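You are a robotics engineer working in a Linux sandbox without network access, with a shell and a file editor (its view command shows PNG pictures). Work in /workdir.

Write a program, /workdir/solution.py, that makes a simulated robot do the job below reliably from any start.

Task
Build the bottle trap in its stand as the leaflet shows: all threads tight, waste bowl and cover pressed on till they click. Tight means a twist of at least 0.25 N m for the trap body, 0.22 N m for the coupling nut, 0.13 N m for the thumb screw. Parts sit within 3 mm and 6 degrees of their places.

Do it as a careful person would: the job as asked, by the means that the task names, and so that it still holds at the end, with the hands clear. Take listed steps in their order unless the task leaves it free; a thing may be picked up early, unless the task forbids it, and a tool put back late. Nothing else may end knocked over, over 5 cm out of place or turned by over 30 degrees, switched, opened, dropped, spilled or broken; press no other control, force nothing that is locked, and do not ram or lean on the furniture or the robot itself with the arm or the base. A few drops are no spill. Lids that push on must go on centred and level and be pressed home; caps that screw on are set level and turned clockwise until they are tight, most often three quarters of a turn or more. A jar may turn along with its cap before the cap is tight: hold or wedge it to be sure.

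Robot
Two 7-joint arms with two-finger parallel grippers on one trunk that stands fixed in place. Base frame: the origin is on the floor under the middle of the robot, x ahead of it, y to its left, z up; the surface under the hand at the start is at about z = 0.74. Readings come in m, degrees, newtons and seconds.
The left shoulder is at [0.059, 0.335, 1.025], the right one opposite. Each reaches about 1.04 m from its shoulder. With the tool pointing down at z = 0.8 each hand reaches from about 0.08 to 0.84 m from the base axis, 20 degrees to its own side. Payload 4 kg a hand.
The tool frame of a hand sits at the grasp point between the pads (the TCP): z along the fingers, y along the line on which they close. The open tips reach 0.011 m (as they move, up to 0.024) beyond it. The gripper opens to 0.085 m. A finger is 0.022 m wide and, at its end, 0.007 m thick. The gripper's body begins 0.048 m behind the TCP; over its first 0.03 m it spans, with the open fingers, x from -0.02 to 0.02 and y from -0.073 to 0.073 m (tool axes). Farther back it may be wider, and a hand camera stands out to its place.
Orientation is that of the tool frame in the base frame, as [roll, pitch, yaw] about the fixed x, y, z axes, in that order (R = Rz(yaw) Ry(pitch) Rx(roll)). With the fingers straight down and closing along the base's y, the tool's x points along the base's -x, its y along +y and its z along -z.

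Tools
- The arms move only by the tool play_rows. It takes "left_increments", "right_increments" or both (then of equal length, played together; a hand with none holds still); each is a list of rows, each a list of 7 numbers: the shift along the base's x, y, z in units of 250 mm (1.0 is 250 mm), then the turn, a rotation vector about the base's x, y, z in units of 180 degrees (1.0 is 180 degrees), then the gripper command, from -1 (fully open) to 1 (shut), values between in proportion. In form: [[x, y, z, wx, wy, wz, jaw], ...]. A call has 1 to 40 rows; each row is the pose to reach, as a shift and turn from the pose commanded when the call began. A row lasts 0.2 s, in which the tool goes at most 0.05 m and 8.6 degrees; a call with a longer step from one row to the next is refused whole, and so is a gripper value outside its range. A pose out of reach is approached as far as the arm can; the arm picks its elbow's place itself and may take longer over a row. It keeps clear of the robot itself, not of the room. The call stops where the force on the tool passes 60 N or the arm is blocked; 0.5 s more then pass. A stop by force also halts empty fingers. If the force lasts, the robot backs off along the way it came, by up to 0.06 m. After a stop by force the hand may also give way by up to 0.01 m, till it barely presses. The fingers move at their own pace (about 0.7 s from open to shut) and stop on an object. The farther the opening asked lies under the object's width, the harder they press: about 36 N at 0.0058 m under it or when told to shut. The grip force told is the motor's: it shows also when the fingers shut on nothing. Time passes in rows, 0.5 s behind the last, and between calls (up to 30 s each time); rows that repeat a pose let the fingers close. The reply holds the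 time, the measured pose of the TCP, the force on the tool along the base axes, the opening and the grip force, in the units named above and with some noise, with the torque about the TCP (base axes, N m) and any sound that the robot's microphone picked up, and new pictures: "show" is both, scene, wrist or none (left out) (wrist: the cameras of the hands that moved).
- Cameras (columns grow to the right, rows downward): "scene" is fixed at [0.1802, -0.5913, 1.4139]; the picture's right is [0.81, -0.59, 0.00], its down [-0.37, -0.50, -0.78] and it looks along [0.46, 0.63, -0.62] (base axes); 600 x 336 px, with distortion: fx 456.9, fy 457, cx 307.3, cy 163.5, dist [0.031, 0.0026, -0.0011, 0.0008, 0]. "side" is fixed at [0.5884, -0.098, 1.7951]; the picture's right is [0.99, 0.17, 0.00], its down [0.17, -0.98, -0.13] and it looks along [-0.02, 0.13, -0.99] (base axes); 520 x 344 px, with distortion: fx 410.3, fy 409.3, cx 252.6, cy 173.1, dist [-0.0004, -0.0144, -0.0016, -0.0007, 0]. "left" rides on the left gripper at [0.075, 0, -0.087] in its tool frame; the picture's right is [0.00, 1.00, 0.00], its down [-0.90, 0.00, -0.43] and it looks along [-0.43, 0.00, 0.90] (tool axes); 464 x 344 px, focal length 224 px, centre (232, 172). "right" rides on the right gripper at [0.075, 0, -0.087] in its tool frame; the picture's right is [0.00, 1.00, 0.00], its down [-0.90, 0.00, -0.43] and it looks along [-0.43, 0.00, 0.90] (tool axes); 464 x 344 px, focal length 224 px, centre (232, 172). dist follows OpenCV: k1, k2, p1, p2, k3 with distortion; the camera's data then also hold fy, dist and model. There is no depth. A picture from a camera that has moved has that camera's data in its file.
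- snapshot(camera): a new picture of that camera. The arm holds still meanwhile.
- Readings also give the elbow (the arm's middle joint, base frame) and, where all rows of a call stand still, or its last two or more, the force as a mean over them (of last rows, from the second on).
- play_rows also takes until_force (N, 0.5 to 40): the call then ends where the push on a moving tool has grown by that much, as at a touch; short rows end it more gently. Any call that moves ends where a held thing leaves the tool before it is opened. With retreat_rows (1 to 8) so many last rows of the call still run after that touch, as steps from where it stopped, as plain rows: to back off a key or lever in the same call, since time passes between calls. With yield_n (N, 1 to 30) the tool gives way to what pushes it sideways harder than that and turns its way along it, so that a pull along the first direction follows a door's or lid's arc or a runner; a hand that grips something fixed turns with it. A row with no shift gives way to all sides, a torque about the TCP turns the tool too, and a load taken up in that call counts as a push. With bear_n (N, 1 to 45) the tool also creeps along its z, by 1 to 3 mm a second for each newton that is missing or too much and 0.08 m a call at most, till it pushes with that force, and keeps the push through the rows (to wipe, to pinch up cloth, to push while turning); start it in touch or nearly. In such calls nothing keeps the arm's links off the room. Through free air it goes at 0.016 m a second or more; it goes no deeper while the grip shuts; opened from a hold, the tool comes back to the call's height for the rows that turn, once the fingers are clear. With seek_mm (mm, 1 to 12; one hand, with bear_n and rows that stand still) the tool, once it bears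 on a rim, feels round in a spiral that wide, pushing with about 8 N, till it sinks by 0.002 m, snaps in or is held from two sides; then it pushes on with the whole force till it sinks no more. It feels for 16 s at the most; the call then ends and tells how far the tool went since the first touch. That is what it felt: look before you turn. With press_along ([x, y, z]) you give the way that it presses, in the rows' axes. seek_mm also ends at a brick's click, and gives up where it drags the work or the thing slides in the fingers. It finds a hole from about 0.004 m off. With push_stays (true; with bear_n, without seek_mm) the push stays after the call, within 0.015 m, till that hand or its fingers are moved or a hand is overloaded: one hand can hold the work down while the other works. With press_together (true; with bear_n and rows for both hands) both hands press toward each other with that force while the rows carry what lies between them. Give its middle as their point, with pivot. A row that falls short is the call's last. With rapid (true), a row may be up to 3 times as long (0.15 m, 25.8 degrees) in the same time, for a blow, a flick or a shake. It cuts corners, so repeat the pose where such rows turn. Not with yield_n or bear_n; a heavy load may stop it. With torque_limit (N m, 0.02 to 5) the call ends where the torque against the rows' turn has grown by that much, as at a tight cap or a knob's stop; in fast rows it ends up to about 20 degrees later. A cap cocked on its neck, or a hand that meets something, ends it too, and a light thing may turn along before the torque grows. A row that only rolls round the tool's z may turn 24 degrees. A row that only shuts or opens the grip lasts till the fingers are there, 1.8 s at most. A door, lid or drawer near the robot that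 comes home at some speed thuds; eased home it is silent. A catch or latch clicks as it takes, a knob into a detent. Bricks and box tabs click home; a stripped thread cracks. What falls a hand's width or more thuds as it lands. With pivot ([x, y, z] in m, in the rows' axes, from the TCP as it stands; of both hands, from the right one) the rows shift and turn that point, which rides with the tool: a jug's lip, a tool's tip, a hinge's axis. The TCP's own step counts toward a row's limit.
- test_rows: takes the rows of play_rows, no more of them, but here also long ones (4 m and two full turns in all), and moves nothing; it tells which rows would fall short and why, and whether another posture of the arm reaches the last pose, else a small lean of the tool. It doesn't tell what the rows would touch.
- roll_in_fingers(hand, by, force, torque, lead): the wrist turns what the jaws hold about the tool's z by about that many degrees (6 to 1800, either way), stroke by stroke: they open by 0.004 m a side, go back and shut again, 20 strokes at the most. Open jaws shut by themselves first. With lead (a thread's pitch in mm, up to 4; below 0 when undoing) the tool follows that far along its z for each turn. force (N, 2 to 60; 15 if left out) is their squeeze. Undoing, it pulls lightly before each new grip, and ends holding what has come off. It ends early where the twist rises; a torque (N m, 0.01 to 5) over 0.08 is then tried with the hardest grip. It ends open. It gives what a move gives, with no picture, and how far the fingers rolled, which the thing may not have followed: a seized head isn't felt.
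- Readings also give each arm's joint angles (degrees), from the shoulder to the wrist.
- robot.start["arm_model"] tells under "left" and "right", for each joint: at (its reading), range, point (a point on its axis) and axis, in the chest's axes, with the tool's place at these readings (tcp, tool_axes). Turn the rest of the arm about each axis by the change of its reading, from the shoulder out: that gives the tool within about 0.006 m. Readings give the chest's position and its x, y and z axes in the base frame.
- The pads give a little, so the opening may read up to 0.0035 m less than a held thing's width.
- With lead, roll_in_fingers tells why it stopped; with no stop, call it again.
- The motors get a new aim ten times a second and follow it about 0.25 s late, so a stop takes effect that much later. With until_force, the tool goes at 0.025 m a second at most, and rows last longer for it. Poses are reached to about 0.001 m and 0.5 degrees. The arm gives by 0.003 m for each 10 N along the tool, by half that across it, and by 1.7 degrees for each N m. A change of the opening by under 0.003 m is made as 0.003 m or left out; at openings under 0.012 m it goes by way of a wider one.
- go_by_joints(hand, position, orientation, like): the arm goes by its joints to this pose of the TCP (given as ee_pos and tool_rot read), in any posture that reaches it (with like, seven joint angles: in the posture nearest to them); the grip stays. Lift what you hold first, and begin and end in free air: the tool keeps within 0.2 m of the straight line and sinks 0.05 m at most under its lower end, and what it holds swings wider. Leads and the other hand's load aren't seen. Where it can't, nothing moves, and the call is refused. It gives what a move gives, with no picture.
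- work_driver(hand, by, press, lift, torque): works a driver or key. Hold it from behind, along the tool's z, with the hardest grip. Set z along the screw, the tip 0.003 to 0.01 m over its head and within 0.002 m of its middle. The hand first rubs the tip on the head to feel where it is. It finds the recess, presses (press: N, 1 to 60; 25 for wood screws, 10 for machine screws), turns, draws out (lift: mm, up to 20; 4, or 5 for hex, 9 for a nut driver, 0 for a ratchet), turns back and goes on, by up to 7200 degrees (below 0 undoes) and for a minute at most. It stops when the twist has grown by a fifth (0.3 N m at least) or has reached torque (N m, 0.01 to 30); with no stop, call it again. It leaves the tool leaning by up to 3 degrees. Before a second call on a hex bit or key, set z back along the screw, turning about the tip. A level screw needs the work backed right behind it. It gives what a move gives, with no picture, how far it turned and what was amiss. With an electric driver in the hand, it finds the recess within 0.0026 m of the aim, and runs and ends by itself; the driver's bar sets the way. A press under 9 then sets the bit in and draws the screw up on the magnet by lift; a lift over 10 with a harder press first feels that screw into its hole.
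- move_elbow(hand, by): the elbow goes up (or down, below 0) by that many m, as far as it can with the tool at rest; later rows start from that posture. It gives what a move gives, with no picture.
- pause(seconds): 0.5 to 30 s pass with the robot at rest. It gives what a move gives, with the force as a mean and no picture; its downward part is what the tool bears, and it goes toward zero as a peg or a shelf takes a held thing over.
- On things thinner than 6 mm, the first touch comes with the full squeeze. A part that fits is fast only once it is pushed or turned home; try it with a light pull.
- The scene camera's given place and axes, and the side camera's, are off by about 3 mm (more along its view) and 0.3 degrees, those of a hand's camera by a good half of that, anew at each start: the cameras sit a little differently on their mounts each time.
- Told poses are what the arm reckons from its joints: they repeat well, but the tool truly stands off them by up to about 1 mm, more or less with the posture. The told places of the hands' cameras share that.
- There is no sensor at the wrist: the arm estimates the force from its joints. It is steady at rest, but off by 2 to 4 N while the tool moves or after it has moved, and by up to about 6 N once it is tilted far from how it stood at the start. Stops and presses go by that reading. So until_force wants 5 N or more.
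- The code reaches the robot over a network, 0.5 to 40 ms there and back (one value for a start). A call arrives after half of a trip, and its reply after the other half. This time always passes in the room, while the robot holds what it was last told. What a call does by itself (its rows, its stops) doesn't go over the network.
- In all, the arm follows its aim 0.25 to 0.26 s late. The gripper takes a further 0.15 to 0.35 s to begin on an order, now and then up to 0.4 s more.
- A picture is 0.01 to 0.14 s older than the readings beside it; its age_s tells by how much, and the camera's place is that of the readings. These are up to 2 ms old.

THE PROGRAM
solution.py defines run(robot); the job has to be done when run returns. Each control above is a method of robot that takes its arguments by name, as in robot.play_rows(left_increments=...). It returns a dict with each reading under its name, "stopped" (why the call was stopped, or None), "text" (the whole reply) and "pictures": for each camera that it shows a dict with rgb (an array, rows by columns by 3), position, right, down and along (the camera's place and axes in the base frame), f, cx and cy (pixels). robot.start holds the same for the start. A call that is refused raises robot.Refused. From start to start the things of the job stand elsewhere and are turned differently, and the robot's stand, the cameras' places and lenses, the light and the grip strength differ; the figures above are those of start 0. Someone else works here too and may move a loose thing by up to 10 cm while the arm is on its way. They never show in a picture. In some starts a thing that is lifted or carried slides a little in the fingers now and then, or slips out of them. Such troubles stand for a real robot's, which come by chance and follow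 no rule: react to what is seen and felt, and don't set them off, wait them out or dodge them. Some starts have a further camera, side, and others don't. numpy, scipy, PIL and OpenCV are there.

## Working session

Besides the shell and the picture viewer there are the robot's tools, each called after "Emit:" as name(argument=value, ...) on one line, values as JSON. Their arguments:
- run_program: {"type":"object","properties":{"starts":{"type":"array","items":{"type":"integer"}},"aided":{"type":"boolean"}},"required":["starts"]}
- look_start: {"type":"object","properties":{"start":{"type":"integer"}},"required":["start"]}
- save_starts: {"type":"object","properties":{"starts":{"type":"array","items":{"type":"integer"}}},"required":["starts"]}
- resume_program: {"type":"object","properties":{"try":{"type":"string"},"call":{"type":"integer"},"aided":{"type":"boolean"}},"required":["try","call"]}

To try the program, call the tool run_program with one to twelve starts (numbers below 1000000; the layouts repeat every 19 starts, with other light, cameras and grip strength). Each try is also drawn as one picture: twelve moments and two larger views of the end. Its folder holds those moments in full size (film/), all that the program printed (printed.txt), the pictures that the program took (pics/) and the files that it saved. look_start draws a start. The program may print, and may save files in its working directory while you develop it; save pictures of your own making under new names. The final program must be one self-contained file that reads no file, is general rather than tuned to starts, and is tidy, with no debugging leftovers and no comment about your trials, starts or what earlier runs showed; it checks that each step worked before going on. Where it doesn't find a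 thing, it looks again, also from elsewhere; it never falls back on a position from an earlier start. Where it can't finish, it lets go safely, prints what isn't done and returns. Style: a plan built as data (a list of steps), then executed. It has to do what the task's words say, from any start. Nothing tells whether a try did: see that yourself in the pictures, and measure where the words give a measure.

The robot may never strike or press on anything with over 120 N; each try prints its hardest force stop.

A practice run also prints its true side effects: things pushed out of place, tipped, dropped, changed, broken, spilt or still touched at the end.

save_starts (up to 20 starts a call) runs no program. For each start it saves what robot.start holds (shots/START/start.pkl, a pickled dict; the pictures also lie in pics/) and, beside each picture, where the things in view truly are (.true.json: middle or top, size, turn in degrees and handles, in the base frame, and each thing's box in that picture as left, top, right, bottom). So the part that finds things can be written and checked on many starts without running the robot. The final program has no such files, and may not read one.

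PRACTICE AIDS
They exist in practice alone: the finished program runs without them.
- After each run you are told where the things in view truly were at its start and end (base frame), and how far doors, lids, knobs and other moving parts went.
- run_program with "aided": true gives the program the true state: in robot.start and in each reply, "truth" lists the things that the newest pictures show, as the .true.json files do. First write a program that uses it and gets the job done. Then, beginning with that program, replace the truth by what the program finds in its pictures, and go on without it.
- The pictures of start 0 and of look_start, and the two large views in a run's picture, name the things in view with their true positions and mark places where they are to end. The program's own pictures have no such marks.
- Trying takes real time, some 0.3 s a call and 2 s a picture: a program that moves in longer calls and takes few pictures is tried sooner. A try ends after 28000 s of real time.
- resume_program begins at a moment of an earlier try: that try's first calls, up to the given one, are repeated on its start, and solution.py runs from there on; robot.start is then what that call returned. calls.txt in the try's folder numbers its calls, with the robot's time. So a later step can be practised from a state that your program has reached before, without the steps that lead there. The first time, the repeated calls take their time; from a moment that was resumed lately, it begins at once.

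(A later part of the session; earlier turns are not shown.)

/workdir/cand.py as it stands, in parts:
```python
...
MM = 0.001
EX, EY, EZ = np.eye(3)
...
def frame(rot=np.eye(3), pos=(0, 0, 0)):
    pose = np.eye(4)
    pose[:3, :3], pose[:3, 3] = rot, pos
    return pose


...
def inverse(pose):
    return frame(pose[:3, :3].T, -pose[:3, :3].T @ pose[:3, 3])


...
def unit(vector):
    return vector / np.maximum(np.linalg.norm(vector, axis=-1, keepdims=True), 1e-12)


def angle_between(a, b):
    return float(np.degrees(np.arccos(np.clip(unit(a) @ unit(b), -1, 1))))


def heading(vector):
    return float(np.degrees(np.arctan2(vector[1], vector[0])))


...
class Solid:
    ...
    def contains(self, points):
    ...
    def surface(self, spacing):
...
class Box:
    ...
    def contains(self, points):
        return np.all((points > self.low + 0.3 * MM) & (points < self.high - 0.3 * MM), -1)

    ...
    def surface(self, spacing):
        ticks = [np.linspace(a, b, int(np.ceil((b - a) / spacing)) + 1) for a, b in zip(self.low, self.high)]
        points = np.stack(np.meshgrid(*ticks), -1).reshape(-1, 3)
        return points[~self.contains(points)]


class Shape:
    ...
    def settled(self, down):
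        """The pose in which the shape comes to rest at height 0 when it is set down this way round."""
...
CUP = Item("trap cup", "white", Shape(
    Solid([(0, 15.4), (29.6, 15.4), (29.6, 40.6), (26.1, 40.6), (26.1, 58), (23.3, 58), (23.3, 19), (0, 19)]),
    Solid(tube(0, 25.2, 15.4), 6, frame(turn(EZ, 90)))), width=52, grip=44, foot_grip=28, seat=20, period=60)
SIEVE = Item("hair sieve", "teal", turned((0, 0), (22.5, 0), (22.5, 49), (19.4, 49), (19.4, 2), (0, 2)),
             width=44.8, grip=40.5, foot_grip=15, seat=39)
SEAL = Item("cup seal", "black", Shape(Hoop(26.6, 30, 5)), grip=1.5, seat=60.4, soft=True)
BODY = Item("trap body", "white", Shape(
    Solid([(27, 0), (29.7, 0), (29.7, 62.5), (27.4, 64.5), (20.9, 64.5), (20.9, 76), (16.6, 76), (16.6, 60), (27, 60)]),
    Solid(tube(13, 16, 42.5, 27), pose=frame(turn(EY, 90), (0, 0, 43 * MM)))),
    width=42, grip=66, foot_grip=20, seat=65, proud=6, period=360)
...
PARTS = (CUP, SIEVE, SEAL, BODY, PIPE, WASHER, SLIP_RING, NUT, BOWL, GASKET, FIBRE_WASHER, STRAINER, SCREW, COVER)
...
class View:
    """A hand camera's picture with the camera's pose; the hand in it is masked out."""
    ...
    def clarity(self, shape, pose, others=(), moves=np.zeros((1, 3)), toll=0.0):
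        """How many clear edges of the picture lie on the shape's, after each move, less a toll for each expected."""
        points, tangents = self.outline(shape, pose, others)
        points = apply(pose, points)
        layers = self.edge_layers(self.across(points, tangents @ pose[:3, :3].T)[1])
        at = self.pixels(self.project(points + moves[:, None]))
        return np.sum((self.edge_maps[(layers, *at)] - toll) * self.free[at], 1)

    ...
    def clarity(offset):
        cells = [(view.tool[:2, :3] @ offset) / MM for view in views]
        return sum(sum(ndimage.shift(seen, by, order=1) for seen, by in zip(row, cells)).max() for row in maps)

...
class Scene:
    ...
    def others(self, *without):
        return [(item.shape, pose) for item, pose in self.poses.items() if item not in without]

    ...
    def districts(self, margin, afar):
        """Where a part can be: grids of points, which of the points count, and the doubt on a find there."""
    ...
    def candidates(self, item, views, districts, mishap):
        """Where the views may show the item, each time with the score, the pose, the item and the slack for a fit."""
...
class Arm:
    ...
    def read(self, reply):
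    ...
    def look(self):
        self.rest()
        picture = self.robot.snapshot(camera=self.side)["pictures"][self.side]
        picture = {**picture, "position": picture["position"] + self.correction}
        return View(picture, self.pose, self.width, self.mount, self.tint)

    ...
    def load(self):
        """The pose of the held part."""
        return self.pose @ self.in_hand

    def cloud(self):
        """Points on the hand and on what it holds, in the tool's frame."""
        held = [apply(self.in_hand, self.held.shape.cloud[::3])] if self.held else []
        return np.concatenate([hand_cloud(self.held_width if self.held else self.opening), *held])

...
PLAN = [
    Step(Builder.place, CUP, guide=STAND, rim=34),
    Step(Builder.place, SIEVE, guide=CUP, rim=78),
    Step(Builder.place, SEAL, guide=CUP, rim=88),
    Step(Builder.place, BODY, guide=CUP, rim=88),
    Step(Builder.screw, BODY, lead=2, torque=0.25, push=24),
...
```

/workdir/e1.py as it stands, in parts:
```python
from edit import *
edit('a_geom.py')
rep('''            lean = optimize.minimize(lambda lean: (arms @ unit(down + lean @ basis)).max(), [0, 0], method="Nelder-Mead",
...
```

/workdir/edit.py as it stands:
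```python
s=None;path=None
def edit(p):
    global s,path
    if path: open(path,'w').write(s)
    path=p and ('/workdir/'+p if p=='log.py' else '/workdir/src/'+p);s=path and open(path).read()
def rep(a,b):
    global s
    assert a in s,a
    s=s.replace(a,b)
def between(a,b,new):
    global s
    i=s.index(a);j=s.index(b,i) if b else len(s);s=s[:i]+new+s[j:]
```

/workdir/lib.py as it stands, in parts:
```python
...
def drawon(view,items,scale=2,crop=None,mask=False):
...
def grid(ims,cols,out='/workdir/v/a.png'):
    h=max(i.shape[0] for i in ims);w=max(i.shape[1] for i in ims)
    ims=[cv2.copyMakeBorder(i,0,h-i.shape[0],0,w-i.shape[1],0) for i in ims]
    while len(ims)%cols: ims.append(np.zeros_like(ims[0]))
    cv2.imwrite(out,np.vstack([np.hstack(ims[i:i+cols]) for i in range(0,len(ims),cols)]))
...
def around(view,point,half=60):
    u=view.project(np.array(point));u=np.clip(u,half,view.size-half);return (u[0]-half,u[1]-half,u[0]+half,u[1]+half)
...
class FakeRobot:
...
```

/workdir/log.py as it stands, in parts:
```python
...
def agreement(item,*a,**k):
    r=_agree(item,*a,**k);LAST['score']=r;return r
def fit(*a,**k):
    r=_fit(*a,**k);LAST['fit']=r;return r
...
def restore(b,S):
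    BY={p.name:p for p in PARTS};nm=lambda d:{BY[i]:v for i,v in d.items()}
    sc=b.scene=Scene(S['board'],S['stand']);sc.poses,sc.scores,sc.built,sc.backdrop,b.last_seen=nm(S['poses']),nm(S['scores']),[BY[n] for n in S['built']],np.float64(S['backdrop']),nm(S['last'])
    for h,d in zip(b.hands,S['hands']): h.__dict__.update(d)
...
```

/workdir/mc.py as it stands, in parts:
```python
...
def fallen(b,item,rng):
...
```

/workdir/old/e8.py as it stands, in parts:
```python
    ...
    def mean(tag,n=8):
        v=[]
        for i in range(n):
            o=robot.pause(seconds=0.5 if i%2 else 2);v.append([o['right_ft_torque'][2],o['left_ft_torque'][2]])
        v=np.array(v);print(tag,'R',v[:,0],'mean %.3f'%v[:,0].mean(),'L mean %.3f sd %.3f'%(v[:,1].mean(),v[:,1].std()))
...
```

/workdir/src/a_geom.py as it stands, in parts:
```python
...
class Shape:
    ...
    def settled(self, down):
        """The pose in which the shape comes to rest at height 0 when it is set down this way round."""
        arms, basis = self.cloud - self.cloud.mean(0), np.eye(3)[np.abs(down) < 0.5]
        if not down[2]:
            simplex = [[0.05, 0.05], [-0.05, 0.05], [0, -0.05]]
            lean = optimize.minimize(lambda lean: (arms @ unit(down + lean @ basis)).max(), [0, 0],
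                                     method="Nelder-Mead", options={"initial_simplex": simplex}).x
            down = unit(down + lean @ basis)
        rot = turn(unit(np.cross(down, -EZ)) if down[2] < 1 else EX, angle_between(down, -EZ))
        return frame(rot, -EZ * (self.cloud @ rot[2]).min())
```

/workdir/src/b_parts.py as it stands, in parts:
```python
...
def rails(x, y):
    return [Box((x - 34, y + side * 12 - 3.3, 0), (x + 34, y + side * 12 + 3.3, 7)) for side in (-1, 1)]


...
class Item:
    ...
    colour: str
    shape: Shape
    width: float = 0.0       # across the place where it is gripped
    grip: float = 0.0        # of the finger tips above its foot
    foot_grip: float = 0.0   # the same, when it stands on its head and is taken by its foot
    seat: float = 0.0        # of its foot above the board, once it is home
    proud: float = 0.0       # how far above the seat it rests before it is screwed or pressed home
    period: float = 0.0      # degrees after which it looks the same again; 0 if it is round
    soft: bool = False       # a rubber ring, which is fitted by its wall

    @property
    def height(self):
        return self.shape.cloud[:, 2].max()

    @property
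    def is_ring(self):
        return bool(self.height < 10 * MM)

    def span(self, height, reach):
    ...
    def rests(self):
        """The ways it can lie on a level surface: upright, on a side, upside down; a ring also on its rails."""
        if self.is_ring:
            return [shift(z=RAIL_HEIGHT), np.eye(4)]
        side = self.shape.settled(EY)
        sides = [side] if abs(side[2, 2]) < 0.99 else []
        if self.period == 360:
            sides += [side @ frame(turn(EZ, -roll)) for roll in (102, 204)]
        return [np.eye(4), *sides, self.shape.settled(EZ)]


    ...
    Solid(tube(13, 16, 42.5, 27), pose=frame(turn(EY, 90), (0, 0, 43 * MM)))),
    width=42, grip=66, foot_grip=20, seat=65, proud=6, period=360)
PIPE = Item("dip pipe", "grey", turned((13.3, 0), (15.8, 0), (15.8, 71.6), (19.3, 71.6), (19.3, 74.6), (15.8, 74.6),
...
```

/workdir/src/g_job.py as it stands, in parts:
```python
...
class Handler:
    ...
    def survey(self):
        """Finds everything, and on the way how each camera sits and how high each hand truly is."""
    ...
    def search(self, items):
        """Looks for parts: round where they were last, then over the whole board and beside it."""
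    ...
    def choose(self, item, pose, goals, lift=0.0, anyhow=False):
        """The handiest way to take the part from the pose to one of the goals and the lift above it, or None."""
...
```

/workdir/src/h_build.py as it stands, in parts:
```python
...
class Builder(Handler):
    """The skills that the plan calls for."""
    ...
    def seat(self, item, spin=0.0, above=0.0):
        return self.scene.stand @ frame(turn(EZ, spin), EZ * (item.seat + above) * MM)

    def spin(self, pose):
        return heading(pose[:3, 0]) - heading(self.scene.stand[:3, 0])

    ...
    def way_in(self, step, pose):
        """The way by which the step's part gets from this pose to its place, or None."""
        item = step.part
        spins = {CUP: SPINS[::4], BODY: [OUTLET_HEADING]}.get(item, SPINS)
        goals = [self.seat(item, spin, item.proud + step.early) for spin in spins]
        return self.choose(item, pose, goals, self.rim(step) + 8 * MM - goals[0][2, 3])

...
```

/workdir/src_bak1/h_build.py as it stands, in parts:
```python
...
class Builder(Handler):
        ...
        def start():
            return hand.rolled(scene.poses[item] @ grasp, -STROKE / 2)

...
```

```bash
cd /workdir; cat > r1.py <<'E'
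exec(open('lib.py').read())
from scipy.spatial import ConvexHull
for it in PARTS:
    if it.is_ring: continue
    print(it.name,'known',[ (round(angle_between(r[:3,2],EZ)), np.round(-r[2,:3],2)) for r in it.rests])
    res=[]
    rng=np.random.default_rng(0)
    for k in range(150):
        d=unit(rng.normal(size=3))
        r=it.shape.settled(d)
        res.append((round(angle_between(r[:3,2],EZ)/3)*3, round(abs(heading(-r[2,:3]))/10)*10 if it is BODY else 0))
    from collections import Counter
    print('   ',sorted(Counter(res).items(),key=lambda x:-x[1]))
E
python r1.py
```

```text
trap cup known [(0, array([-0., -0., -1.])), (90, array([ 0.03,  1.  , -0.  ])), (180, array([-0., -0.,  1.]))]
    [((123, 0), 9), ((75, 0), 9), ((96, 0), 7), ((72, 0), 6), ((84, 0), 6), ((144, 0), 6), ((63, 0), 5), ((120, 0), 5), ((99, 0), 5), ((108, 0), 5), ((66, 0), 4), ((102, 0), 4), ((51, 0), 4), ((81, 0), 4), ((129, 0), 4), ((111, 0), 4), ((138, 0), 4), ((114, 0), 4), ((90, 0), 4), ((48, 0), 4), ((93, 0), 3), ((147, 0), 3), ((135, 0), 3), ((57, 0), 3), ((33, 0), 2), ((24, 0), 2), ((69, 0), 2), ((15, 0), 2), ((18, 0), 2), ((132, 0), 2), ((45, 0), 2), ((87, 0), 2), ((60, 0), 2), ((117, 0), 2), ((54, 0), 2), ((42, 0), 2), ((165, 0), 1), ((141, 0), 1), ((162, 0), 1), ((3, 0), 1), ((30, 0), 1), ((12, 0), 1), ((39, 0), 1), ((105, 0), 1), ((78, 0), 1), ((21, 0), 1), ((126, 0), 1)]
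hair sieve known [(0, array([-0., -0., -1.])), (90, array([0.09, 1.  , 0.  ])), (180, array([-0., -0.,  1.]))]
    [((123, 0), 9), ((75, 0), 9), ((96, 0), 7), ((72, 0), 6), ((84, 0), 6), ((144, 0), 6), ((63, 0), 5), ((120, 0), 5), ((99, 0), 5), ((108, 0), 5), ((66, 0), 4), ((102, 0), 4), ((51, 0), 4), ((81, 0), 4), ((129, 0), 4), ((111, 0), 4), ((138, 0), 4), ((114, 0), 4), ((90, 0), 4), ((48, 0), 4), ((93, 0), 3), ((147, 0), 3), ((135, 0), 3), ((57, 0), 3), ((33, 0), 2), ((24, 0), 2), ((69, 0), 2), ((15, 0), 2), ((18, 0), 2), ((132, 0), 2), ((45, 0), 2), ((87, 0), 2), ((60, 0), 2), ((117, 0), 2), ((54, 0), 2), ((42, 0), 2), ((165, 0), 1), ((141, 0), 1), ((162, 0), 1), ((3, 0), 1), ((30, 0), 1), ((12, 0), 1), ((39, 0), 1), ((105, 0), 1), ((78, 0), 1), ((21, 0), 1), ((126, 0), 1)]
trap body known [(0, array([-0., -0., -1.])), (90, array([0.2 , 0.98, 0.  ])), (90, array([-1., -0.,  0.])), (90, array([ 0.21, -0.98,  0.  ])), (180, array([-0., -0.,  1.]))]
    [((144, 100), 3), ((123, 80), 2), ((93, 150), 2), ((63, 170), 2), ((102, 30), 2), ((99, 30), 2), ((99, 40), 2), ((147, 30), 2), ((96, 150), 2), ((123, 40), 2), ((75, 0), 2), ((72, 110), 2), ((75, 20), 2), ((48, 80), 2), ((165, 50), 1), ((66, 40), 1), ((72, 140), 1), ((84, 70), 1), ((51, 10), 1), ((102, 150), 1), ((81, 170), 1), ((120, 20), 1), ((141, 170), 1), ((129, 40), 1), ((120, 180), 1), ((108, 160), 1), ((63, 60), 1), ((144, 110), 1), ((66, 150), 1), ((108, 40), 1), ((108, 180), 1), ((123, 150), 1), ((96, 90), 1), ((33, 150), 1), ((111, 150), 1), ((138, 30), 1), ((75, 100), 1), ((144, 160), 1), ((24, 70), 1), ((123, 160), 1), ((129, 100), 1), ((114, 150), 1), ((75, 170), 1), ((144, 50), 1), ((135, 50), 1), ((93, 50), 1), ((69, 170), 1), ((99, 130), 1), ((90, 70), 1), ((123, 50), 1), ((15, 50), 1), ((18, 160), 1),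 ((18, 180), 1), ((15, 20), 1), ((84, 170), 1), ((162, 160), 1), ((3, 120), 1), ((120, 30), 1), ((111, 90), 1), ((24, 10), 1), ((84, 60), 1), ((120, 100), 1), ((138, 110), 1), ((102, 110), 1), ((57, 100), 1), ((75, 40), 1), ((48, 130), 1), ((114, 110), 1), ((135, 160), 1), ((72, 90), 1), ((132, 20), 1), ((33, 90), 1), ((57, 0), 1), ((63, 130), 1), ((84, 40), 1), ((57, 120), 1), ((129, 140), 1), ((45, 140), 1), ((123, 10), 1), ((96, 110), 1), ((84, 100), 1), ((87, 170), 1), ((120, 40), 1), ((75, 110), 1), ((51, 90), 1), ((60, 100), 1), ((90, 140), 1), ((30, 90), 1), ((12, 110), 1), ((39, 130), 1), ((117, 160), 1), ((75, 150), 1), ((111, 30), 1), ((90, 180), 1), ((96, 100), 1), ((48, 30), 1), ((72, 80), 1), ((108, 140), 1), ((105, 120), 1), ((114, 10), 1), ((54, 170), 1), ((114, 80), 1), ((51, 120), 1), ((138, 70), 1), ((81, 10), 1), ((90, 170), 1), ((51, 20), 1), ((66, 10), 1), ((138, 80), 1), ((111, 120), 1), ((42, 110), 1), ((42, 80), 1), ((66, 20), 1), ((54, 60), 1), ((123, 120), 1), ((45, 150), 1), ((108, 120), 1), ((78, 30), 1), ((96, 140), 1), ((135, 40), 1), ((63, 120), 1), ((129, 50), 1), ((96, 160), 1), ((21, 20), 1), ((60, 170), 1), ((84, 50), 1), ((117, 140), 1), ((81, 100), 1), ((132, 170), 1), ((69, 120), 1), ((81, 30), 1), ((126, 50), 1), ((147, 40), 1), ((72, 50), 1), ((87, 80), 1)]
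dip pipe known [(0, array([-0., -0., -1.])), (87, array([ 0.05,  1.  , -0.05])), (180, array([-0., -0.,  1.]))]
    [((123, 0), 9), ((75, 0), 9), ((96, 0), 7), ((72, 0), 6), ((84, 0), 6), ((144, 0), 6), ((63, 0), 5), ((120, 0), 5), ((99, 0), 5), ((108, 0), 5), ((66, 0), 4), ((102, 0), 4), ((51, 0), 4), ((81, 0), 4), ((129, 0), 4), ((111, 0), 4), ((138, 0), 4), ((114, 0), 4), ((90, 0), 4), ((48, 0), 4), ((93, 0), 3), ((147, 0), 3), ((135, 0), 3), ((57, 0), 3), ((33, 0), 2), ((24, 0), 2), ((69, 0), 2), ((15, 0), 2), ((18, 0), 2), ((132, 0), 2), ((45, 0), 2), ((87, 0), 2), ((60, 0), 2), ((117, 0), 2), ((54, 0), 2), ((42, 0), 2), ((165, 0), 1), ((141, 0), 1), ((162, 0), 1), ((3, 0), 1), ((30, 0), 1), ((12, 0), 1), ((39, 0), 1), ((105, 0), 1), ((78, 0), 1), ((21, 0), 1), ((126, 0), 1)]
coupling nut known [(0, array([-0., -0., -1.])), (90, array([ 0.08,  1.  , -0.  ])), (180, array([-0., -0.,  1.]))]
    [((123, 0), 9), ((75, 0), 9), ((96, 0), 7), ((72, 0), 6), ((84, 0), 6), ((144, 0), 6), ((63, 0), 5), ((120, 0), 5), ((99, 0), 5), ((108, 0), 5), ((66, 0), 4), ((102, 0), 4), ((51, 0), 4), ((81, 0), 4), ((129, 0), 4), ((111, 0), 4), ((138, 0), 4), ((114, 0), 4), ((90, 0), 4), ((48, 0), 4), ((93, 0), 3), ((147, 0), 3), ((135, 0), 3), ((57, 0), 3), ((33, 0), 2), ((24, 0), 2), ((69, 0), 2), ((15, 0), 2), ((18, 0), 2), ((132, 0), 2), ((45, 0), 2), ((87, 0), 2), ((60, 0), 2), ((117, 0), 2), ((54, 0), 2), ((42, 0), 2), ((165, 0), 1), ((141, 0), 1), ((162, 0), 1), ((3, 0), 1), ((30, 0), 1), ((12, 0), 1), ((39, 0), 1), ((105, 0), 1), ((78, 0), 1), ((21, 0), 1), ((126, 0), 1)]
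waste bowl known [(0, array([-0., -0., -1.])), (76, array([-0.04,  0.97, -0.24])), (180, array([-0., -0.,  1.]))]
    [((123, 0), 9), ((75, 0), 9), ((96, 0), 7), ((72, 0), 6), ((84, 0), 6), ((144, 0), 6), ((63, 0), 5), ((120, 0), 5), ((99, 0), 5), ((108, 0), 5), ((66, 0), 4), ((102, 0), 4), ((51, 0), 4), ((81, 0), 4), ((129, 0), 4), ((111, 0), 4), ((138, 0), 4), ((114, 0), 4), ((90, 0), 4), ((48, 0), 4), ((93, 0), 3), ((147, 0), 3), ((135, 0), 3), ((57, 0), 3), ((33, 0), 2), ((24, 0), 2), ((69, 0), 2), ((15, 0), 2), ((18, 0), 2), ((132, 0), 2), ((45, 0), 2), ((87, 0), 2), ((60, 0), 2), ((117, 0), 2), ((54, 0), 2), ((42, 0), 2), ((165, 0), 1), ((141, 0), 1), ((162, 0), 1), ((3, 0), 1), ((30, 0), 1), ((12, 0), 1), ((39, 0), 1), ((105, 0), 1), ((78, 0), 1), ((21, 0), 1), ((126, 0), 1)]
waste strainer known [(0, array([-0., -0., -1.])), (180, array([-0., -0.,  1.]))]
    [((123, 0), 9), ((75, 0), 9), ((96, 0), 7), ((72, 0), 6), ((84, 0), 6), ((144, 0), 6), ((63, 0), 5), ((120, 0), 5), ((99, 0), 5), ((108, 0), 5), ((66, 0), 4), ((102, 0), 4), ((51, 0), 4), ((81, 0), 4), ((129, 0), 4), ((111, 0), 4), ((138, 0), 4), ((114, 0), 4), ((90, 0), 4), ((48, 0), 4), ((93, 0), 3), ((147, 0), 3), ((135, 0), 3), ((57, 0), 3), ((33, 0), 2), ((24, 0), 2), ((69, 0), 2), ((15, 0), 2), ((18, 0), 2), ((132, 0), 2), ((45, 0), 2), ((87, 0), 2), ((60, 0), 2), ((117, 0), 2), ((54, 0), 2), ((42, 0), 2), ((165, 0), 1), ((141, 0), 1), ((162, 0), 1), ((3, 0), 1), ((30, 0), 1), ((12, 0), 1), ((39, 0), 1), ((105, 0), 1), ((78, 0), 1), ((21, 0), 1), ((126, 0), 1)]
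thumb screw known [(0, array([-0., -0., -1.])), (90, array([0., 1., 0.])), (180, array([-0., -0.,  1.]))]
    [((123, 0), 9), ((75, 0), 9), ((96, 0), 7), ((72, 0), 6), ((84, 0), 6), ((144, 0), 6), ((63, 0), 5), ((120, 0), 5), ((99, 0), 5), ((108, 0), 5), ((66, 0), 4), ((102, 0), 4), ((51, 0), 4), ((81, 0), 4), ((129, 0), 4), ((111, 0), 4), ((138, 0), 4), ((114, 0), 4), ((90, 0), 4), ((48, 0), 4), ((93, 0), 3), ((147, 0), 3), ((135, 0), 3), ((57, 0), 3), ((33, 0), 2), ((24, 0), 2), ((69, 0), 2), ((15, 0), 2), ((18, 0), 2), ((132, 0), 2), ((45, 0), 2), ((87, 0), 2), ((60, 0), 2), ((117, 0), 2), ((54, 0), 2), ((42, 0), 2), ((165, 0), 1), ((141, 0), 1), ((162, 0), 1), ((3, 0), 1), ((30, 0), 1), ((12, 0), 1), ((39, 0), 1), ((105, 0), 1), ((78, 0), 1), ((21, 0), 1), ((126, 0), 1)]
waste cover known [(0, array([-0., -0., -1.])), (180, array([-0., -0.,  1.]))]
    [((123, 0), 9), ((75, 0), 9), ((96, 0), 7), ((72, 0), 6), ((84, 0), 6), ((144, 0), 6), ((63, 0), 5), ((120, 0), 5), ((99, 0), 5), ((108, 0), 5), ((66, 0), 4), ((102, 0), 4), ((51, 0), 4), ((81, 0), 4), ((129, 0), 4), ((111, 0), 4), ((138, 0), 4), ((114, 0), 4), ((90, 0), 4), ((48, 0), 4), ((93, 0), 3), ((147, 0), 3), ((135, 0), 3), ((57, 0), 3), ((33, 0), 2), ((24, 0), 2), ((69, 0), 2), ((15, 0), 2), ((18, 0), 2), ((132, 0), 2), ((45, 0), 2), ((87, 0), 2), ((60, 0), 2), ((117, 0), 2), ((54, 0), 2), ((42, 0), 2), ((165, 0), 1), ((141, 0), 1), ((162, 0), 1), ((3, 0), 1), ((30, 0), 1), ((12, 0), 1), ((39, 0), 1), ((105, 0), 1), ((78, 0), 1), ((21, 0), 1), ((126, 0), 1)]
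```

```bash
cd /workdir; cat > r1.py <<'E'
exec(open('lib.py').read())
for it in PARTS:
    if it.is_ring: continue
    print(it.name,'known',[ (round(angle_between(r[:3,2],EZ)), round(heading(-r[2,:3]))) for r in it.rests])
    lo,hi=it.shape.cloud.min(0),it.shape.cloud.max(0)
    g=np.stack(np.meshgrid(*[np.arange(a,b,0.8*MM) for a,b in zip(lo,hi)]),-1).reshape(-1,3)
    com=g[it.shape.contains(g)].mean(0)
    pts=np.concatenate([s.surface(1*MM) for s in it.shape.solids])
    from scipy.spatial import ConvexHull
    pts=pts[ConvexHull(pts).vertices]-com
    T=np.arange(0,181,1.);A=np.arange(0,181,3.) if it is BODY else np.array([0.,30.]) if it is CUP else np.array([0.])
    H=np.array([[ (pts@np.array([np.sin(np.radians(t))*np.cos(np.radians(a)),np.sin(np.radians(t))*np.sin(np.radians(a)),-np.cos(np.radians(t))])).max() for a in A] for t in T])*1000
    mn=ndimage.minimum_filter(H,size=(7,5),mode='mirror')
    print('  com',com*1000,[(T[i],A[j],round(H[i,j],1), round(H[max(i-25,0):i+1,j].max()-H[i,j],1),round(H[i:i+25,j].max()-H[i,j],1)) for i,j in zip(*np.nonzero(H<=mn+1e-6)) if 0<i<180 or j==0])
E
python r1.py | sed 's/np.float64//g'
```

```text
trap cup known [(0, -180), (90, 88), (180, -90)]
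  com [-0.022  0.004 19.346] [((0.0), (0.0), (19.3), (0.0), (10.1)), ((74.0), (30.0), (29.6), (2.2), (2.7)), ((90.0), (30.0), (29.6), (1.4), (10.0)), ((180.0), (0.0), (38.7), (7.4), (0.0))]
hair sieve known [(0, -180), (90, 85), (180, -90)]
  com [ 0.051  0.051 22.247] [((0.0), (0.0), (22.2), (0.0), (7.2)), ((90.0), (0.0), (22.4), (7.3), (8.9)), ((180.0), (0.0), (26.8), (7.0), (0.0))]
trap body known [(0, -180), (90, 78), (90, -180), (90, -78), (180, -90)]
  com [10.09   0.037 42.496] [((0.0), (0.0), (42.5), (0.0), (4.3)), ((34.0), (0.0), (46.2), (0.6), (12.4)), ((35.0), (12.0), (46.2), (0.7), (12.1)), ((90.0), (0.0), (59.4), (2.0), (2.2)), ((90.0), (78.0), (28.0), (15.0), (5.4)), ((114.0), (72.0), (32.4), (1.2), (4.4)), ((180.0), (0.0), (33.5), (6.6), (0.0))]
dip pipe known [(0, -180), (87, 87), (180, -90)]
  com [-0.001 -0.691 63.935] [((0.0), (0.0), (63.9), (0.0), (1.9)), ((88.0), (0.0), (19.0), (24.1), (19.3)), ((180.0), (0.0), (63.1), (1.9), (0.0))]
coupling nut known [(0, -180), (90, 86), (180, -90)]
  com [ 0.05   0.05  16.379] [((0.0), (0.0), (16.4), (0.0), (8.9)), ((90.0), (0.0), (25.2), (4.6), (3.0)), ((180.0), (0.0), (12.6), (9.5), (0.0))]
waste bowl known [(0, -180), (76, 92), (180, -90)]
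  com [-0.016  0.054 24.559] [((0.0), (0.0), (24.6), (0.0), (6.0)), ((74.0), (0.0), (26.2), (5.0), (5.6)), ((127.0), (0.0), (33.5), (0.4), (0.2)), ((180.0), (0.0), (23.4), (8.0), (0.0))]
waste strainer known [(0, -180), (180, -90)]
  com [-0.05   0.03   9.556] [((0.0), (0.0), (9.6), (0.0), (7.9)), ((180.0), (0.0), (8.9), (11.7), (0.0))]
thumb screw known [(0, -180), (90, 90), (180, -90)]
  com [ 0.    -0.04  27.479] [((0.0), (0.0), (27.5), (0.0), (0.1)), ((90.0), (0.0), (8.8), (5.3), (5.6)), ((180.0), (0.0), (15.5), (2.3), (0.0))]
waste cover known [(0, -180), (180, -90)]
  com [ 0.02   0.009 13.668] [((0.0), (0.0), (13.7), (0.0), (4.4)), ((90.0), (0.0), (29.0), (0.1), (0.1)), ((180.0), (0.0), (5.1), (10.5), (0.0))]
```

```bash
cd /workdir; cat runs/073_start163/pics/360_left.json; echo; cat > replay.py <<'E'
exec(open('lib.py').read())
MOUNT=frame(Rotation.from_matrix(np.transpose([[0,1,0],[-0.9026,0,-0.4305],[-0.4305,0,0.9026]])).as_matrix(),(0.075,0,-0.087))
def files(run):
    fs=sorted(_g.glob(f'runs/{run}/pics/*.png'),key=lambda f:int(f.split('/')[-1].split('_')[0]))
    return [f for f in fs if not f.split('/')[-1].startswith('000_')]
def pic(f):
    j=json.load(open(f[:-3]+'json'));j['rgb']=cv2.imread(f)[:,:,::-1];return j
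def mk(f,hand,w=0.085):
    p=pic(f);p['position']=np.array(p['position'])+hand.correction
    cam=frame(Rotation.from_matrix(np.transpose([p[k] for k in ('right','down','along')])).as_matrix(),p['position'])
    return View(p,cam@inverse(MOUNT),w,hand.mount,hand.tint)
def surveyed(run):
    s=int(run.split('start')[1]);start=pickle.load(open(f'shots/{s%19}/start.pkl','rb'))
    b=Builder(FakeRobot(start));fs=files(run);q={h:[f for f in fs if h.side in f] for h in b.hands}
    for h in b.hands:
        h.follow=lambda p:None
        h.look=(lambda h:lambda:mk(q[h].pop(0),h))(h)
    b.look_round=lambda h,p:[h.look() for _ in range(4)]
    b.feel_board=lambda *a:None
    b.search=lambda items:print('MISSING',[i.name for i in items])
    b.survey();return b
def views(b,run,nums,w=0.085):
    return [mk(f,b.hands['right' in f],w) for n in nums for f in files(run) if int(f.split('/')[-1].split('_')[0])==n]
def pstr(P): return '%s yaw %.1f tilt %.1f'%(np.round(P[:3,3]*1000,1),heading(P[:3,0]),angle_between(P[:3,2],EZ))
E
cat > r2.py <<'E'
exec(open('replay.py').read())
run='073_start163';t=time.time();b=surveyed(run);sc=b.scene
print(time.time()-t,[(i.name,round(s,2)) for i,s in sc.scores.items()]);print(pstr(sc.poses[BODY]))
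for it in (CUP,SIEVE,SEAL): sc.poses[it]=b.seat(it);sc.built.append(it)
sc.fallen.add(BODY)
V=views(b,run,[360,363,366,371],0.052);t=time.time()
sc.poses.pop(BODY)
for s,p,_,_ in sorted(sc.candidates(BODY,V,sc.districts(0.03,True),True),key=lambda f:-f[0])[:6]: print(round(s,3),pstr(p))
print(time.time()-t)
print(sc.search([BODY],V))
if BODY in sc.poses:
    P=sc.poses[BODY];print(pstr(P),agreement(BODY,P,V,sc.others(BODY)))
    grid([drawon(v,[(BODY.shape,P)],3,around(v,P[:3,3],80)) for v in V],2)
    w=b.way_in(PLAN[3],P);print(w and (w.cost,w.hand.side,w.grasp.width,w.grasp.tool))
    w=b.choose(BODY,P,[P],anyhow=True);print(w and (w.cost,w.hand.side,w.grasp.width,w.grasp.tool))
E
python r2.py; ls runs/073_start159/pics | grep png | tr '\n' ' '
```

```text
{"position": [0.4512, 0.0624, 1.0532], "right": [-0.2866, 0.958, -0.0039], "down": [0.8649, 0.2605, 0.4289], "along": [0.4119, 0.1196, -0.9034], "f": 224.1, "cx": 232.0, "cy": 172.0, "age_s": 0.074}
61.46542739868164 [('coupling nut', np.float64(0.89)), ('trap body', np.float64(0.83)), ('fibre washer', np.float64(0.81)), ('waste gasket', np.float64(0.81)), ('hair sieve', np.float64(0.8)), ('trap cup', np.float64(0.8)), ('waste cover', np.float64(0.79)), ('waste strainer', np.float64(0.78)), ('waste bowl', np.float64(0.72)), ('dip pipe', np.float64(0.68)), ('slip ring', np.float64(0.68)), ('thumb screw', np.float64(0.66)), ('pipe washer', np.float64(0.62)), ('cup seal', np.float64(0.58))]
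[709.9 147.6 788.5] yaw 175.9 tilt 90.6
0.508 [548.7  89.6 770.1] yaw 163.5 tilt 35.1
0.427 [545.  116.7 785.3] yaw 156.2 tilt 88.7
0.408 [543.3 116.8 801.6] yaw 155.1 tilt 92.0
0.4 [524.1  52.  799.2] yaw 172.7 tilt 97.6
0.391 [521.4  53.1 786.9] yaw 168.9 tilt 90.3
0.352 [516.   90.  756.5] yaw 168.1 tilt 0.0
30.323264122009277
[Item(name='trap body', colour='white', shape=<__main__.Shape object at 0x7f6dd9d65d00>, width=42, grip=66, foot_grip=20, seat=65, proud=6, period=360, soft=False)]
000_left.png 000_right.png 000_scene.png 000_side.png 003_left.png 006_right.png 012_left.png 016_left.png 020_left.png 025_left.png 033_right.png 037_right.png 040_right.png 045_right.png 061_left.png 065_left.png 082_left.png 097_left.png 1005_right.png 1014_left.png 101_left.png 104_left.png 1195_right.png 1198_right.png 1215_right.png 1229_right.png 1233_left.png 127_left.png 139_left.png 142_left.png 145_left.png 166_left.png 170_left.png 187_left.png 192_left.png 197_left.png 223_left.png 227_left.png 232_left.png 239_left.png 242_left.png 267_left.png 282_left.png 288_left.png 389_left.png 392_left.png 415_left.png 427_left.png 430_left.png 433_left.png 452_left.png 456_left.png 474_left.png 478_left.png 483_left.png 506_left.png 510_left.png 515_left.png 521_left.png 524_left.png 548_left.png 565_left.png 569_left.png 573_left.png 577_left.png 580_left.png 592_left.png 607_left.png 611_left.png 719_right.png 722_right.png 731_right.png 740_right.png 744_left.png 774_right.png 777_right.png 797_right.png 801_right.png 816_right.png 820_right.png 824_right.png 828_right.png 831_right.png 851_right.png 869_right.png 873_right.png 877_right.png 880_right.png 883_right.png 887_right.png 890_right.png 893_right.png 896_right.png 903_right.png 906_right.png 926_right.png 936_right.png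 939_right.png 942_right.png 966_right.png 988_right.png 992_right.png 997_right.png 
```

View /workdir/runs/073_start159/film.png

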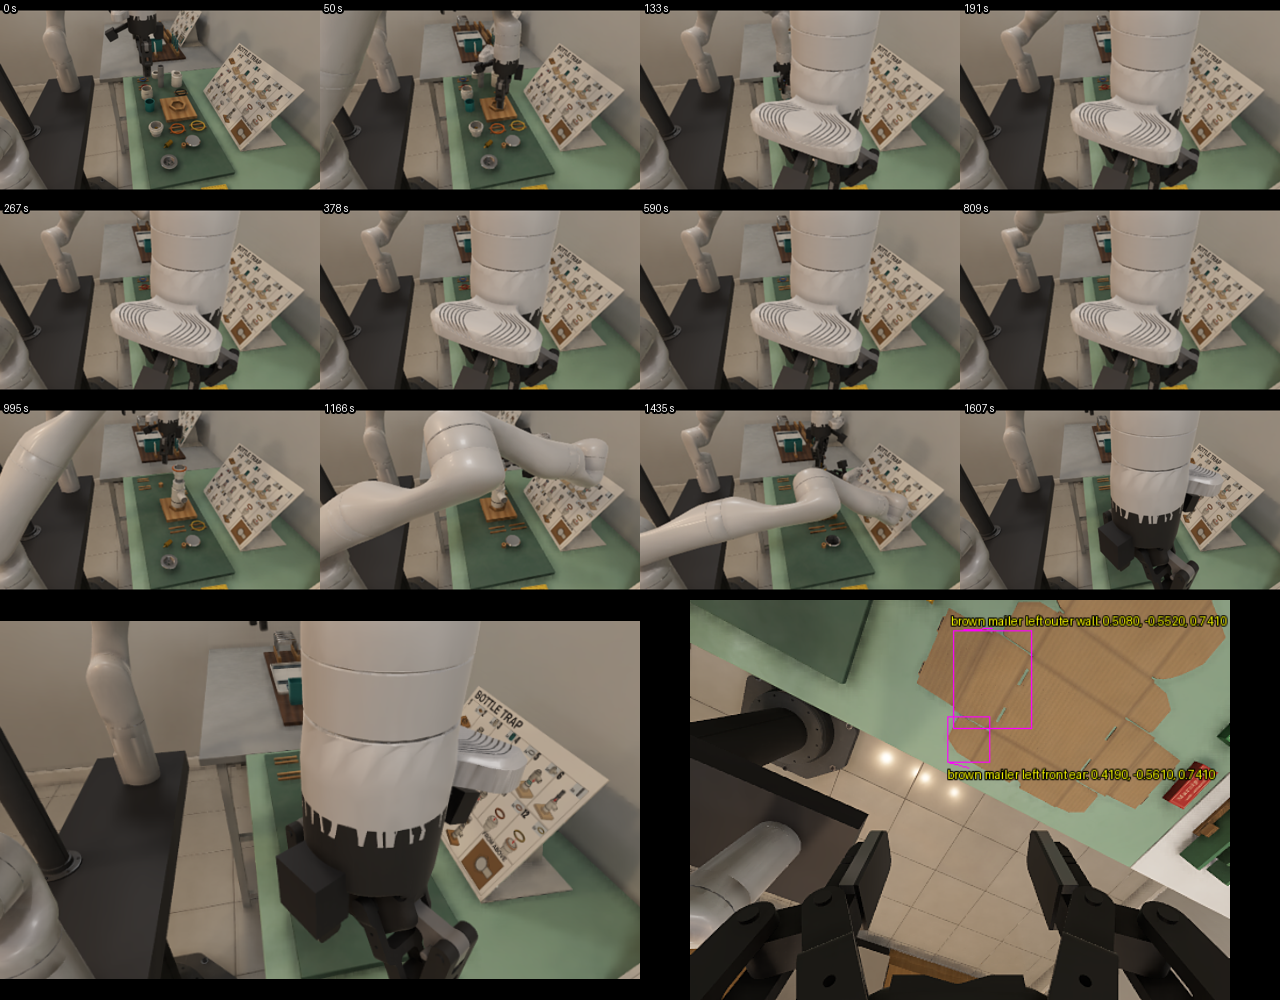

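```bash
cd /workdir; cp -r src src_bak13; cat > e2.py <<'E'
from edit import *
edit('a_geom.py')
rep('''        arms, basis = self.cloud - self.cloud.mean(0), np.eye(3)[np.abs(down) < 0.5]
        if not down[2]:
            simplex = [[0.05, 0.05], [-0.05, 0.05], [0, -0.05]]
            lean = optimize.minimize(lambda lean: (arms @ unit(down + lean @ basis)).max(), [0, 0],
                                     method="Nelder-Mead", options={"initial_simplex": simplex}).x
''','''        arms, aside = self.cloud - self.cloud.mean(0), unit(np.cross(down, EZ))
        if down[2] < 1:
            basis, simplex = np.array([aside, np.cross(aside, down)]), [[0.05, 0.05], [-0.05, 0.05], [0, -0.05]]
            lean = optimize.minimize(lambda lean: (arms @ unit(down + lean @ basis)).max(), [0, 0],
                                     method="Nelder-Mead", options={"initial_simplex": simplex}).x
''')
edit('b_parts.py')
rep('''    soft: bool = False       # a rubber ring, which is fitted by its wall
''','''    soft: bool = False       # a rubber ring, which is fitted by its wall
    props: tuple = ()        # directions in its frame that point down when it rests aslant on what sticks out of it
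''')
rep('''upright, on a side, upside down; a ring also on its rails."""''','''upright, on a side, aslant, upside down; a ring also on rails."""''')
rep('''        return [np.eye(4), *sides, self.shape.settled(EZ)]''','''        return [np.eye(4), *sides, *(self.shape.settled(unit(np.array(down))) for down in (*self.props, EZ))]''')
rep('''width=42, grip=66, foot_grip=20, seat=65, proud=6, period=360)''','''width=42, grip=66, foot_grip=20, seat=65, proud=6, period=360, props=((2, 0, -3), (3, 9, 4), (3, -9, 4)))''')
edit(None)
E
PYTHONPATH=. python e2.py; python - <<'E'
exec(open('lib.py').read())
for it in PARTS: print(it.name,[ (round(angle_between(r[:3,2],EZ)), round(heading(-r[2,:3]))) for r in it.rests])
E
cat > r3.py <<'E'
exec(open('replay.py').read())
run='073_start159';b=surveyed(run);sc=b.scene
print(pstr(sc.stand),pstr(sc.poses[BODY]))
P0=sc.poses[BODY];ims=[]
for n in (239,242):
    v=views(b,run,[n],0.052)[0];P=fit(BODY.shape,P0,[v],(3,3,0.5,0.3,0.3,12));print(n,pstr(P));ims.append(drawon(v,[(BODY.shape,P)],1))
for n,ab,sp in ((282,6,-76),(288,6,-76),(415,0,-85),(427,0,-85),(430,0,-85),(433,0,-85)):
    v=views(b,run,[n],0.052)[0]
    sco=[(v.clarity(BODY.shape,fit(BODY.shape,b.seat(BODY,s,ab),[v],(2,2,1,.3,.3,.1)))[0],s) for s in range(sp-20,sp+21,2)]
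    P=fit(BODY.shape,b.seat(BODY,max(sco)[1],ab),[v],(2,2,2,0.5,0.5,12));print(n,pstr(P),b.spin(P));ims.append(drawon(v,[(BODY.shape,P)],1))
ims.append(drawon(views(b,run,[267],0.042)[0],[],1))
grid(ims,3,'v/b.png')
E
python r2.py > o0.txt & python r3.py > o1.txt; wait; cat o0.txt o1.txt
```

```text
trap cup [(0, -180), (90, 88), (180, -90)]
hair sieve [(0, -180), (90, 85), (180, -90)]
cup seal [(0, -180), (0, -180)]
trap body [(0, -180), (90, 78), (90, -180), (90, -78), (34, 4), (90, 78), (90, -78), (180, -90)]
dip pipe [(0, -180), (87, 87), (180, -90)]
pipe washer [(0, -180), (0, -180)]
slip ring [(0, -180), (0, -180)]
coupling nut [(0, -180), (90, 86), (180, -90)]
waste bowl [(0, -180), (76, 92), (180, -90)]
waste gasket [(0, -180), (0, -180)]
fibre washer [(0, -180), (0, -180)]
waste strainer [(0, -180), (180, -90)]
thumb screw [(0, -180), (90, 90), (180, -90)]
waste cover [(0, -180), (180, -90)]
69.25116109848022 [('coupling nut', np.float64(0.89)), ('trap body', np.float64(0.83)), ('fibre washer', np.float64(0.81)), ('waste gasket', np.float64(0.81)), ('hair sieve', np.float64(0.8)), ('trap cup', np.float64(0.8)), ('waste cover', np.float64(0.79)), ('waste strainer', np.float64(0.78)), ('waste bowl', np.float64(0.72)), ('dip pipe', np.float64(0.68)), ('slip ring', np.float64(0.68)), ('thumb screw', np.float64(0.66)), ('pipe washer', np.float64(0.62)), ('cup seal', np.float64(0.58))]
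[709.9 147.6 788.5] yaw 175.9 tilt 90.6
0.804 [548.1  83.2 772.4] yaw 165.4 tilt 32.8
0.427 [545.  116.7 785.3] yaw 156.2 tilt 88.7
0.427 [545.  116.6 785.3] yaw 156.1 tilt 88.6
0.397 [530.8  56.6 783.6] yaw 179.2 tilt 87.8
0.391 [521.4  53.1 786.9] yaw 168.9 tilt 90.3
0.352 [516.   90.  756.5] yaw 168.1 tilt 0.0
22.555002450942993
[]
[548.1  83.2 772.4] yaw 165.4 tilt 32.8 [0.804]
(np.float64(4.446862775772757), 'right', 0.042, array([[-0.999, -0.046,  0.   ,  0.   ],
       [-0.046,  0.999,  0.   ,  0.   ],
       [ 0.   ,  0.   , -1.   ,  0.088],
       [ 0.   ,  0.   ,  0.   ,  1.   ]]))
(np.float64(3.624787858571485), 'right', 0.042, array([[ 0.999,  0.046,  0.   ,  0.   ],
       [ 0.046, -0.999,  0.   ,  0.   ],
       [ 0.   ,  0.   , -1.   ,  0.088],
       [ 0.   ,  0.   ,  0.   ,  1.   ]]))
[585.7   1.6 755.8] yaw -0.0 tilt 0.0 [640.5 221.5 756.2] yaw 90.3 tilt 0.2
239 [641.  221.9 756.2] yaw 89.7 tilt 0.0
242 [641.1 221.8 756.2] yaw 89.5 tilt 0.1
282 [586.2   3.2 827.2] yaw -71.6 tilt 0.1 -71.61448824862956
288 [586.2   3.2 826.3] yaw -71.3 tilt 0.2 -71.27158577440015
415 [586.4   2.9 820.7] yaw -83.6 tilt 0.0 -83.59481796152636
427 [586.3   2.  821.5] yaw -83.0 tilt 0.3 -82.94740126855541
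430 [585.7   1.6 820.8] yaw -65.0 tilt 0.0 -65.00000152398619
433 [585.7   1.6 820.8] yaw -65.0 tilt 0.0 -65.00000152398619
```

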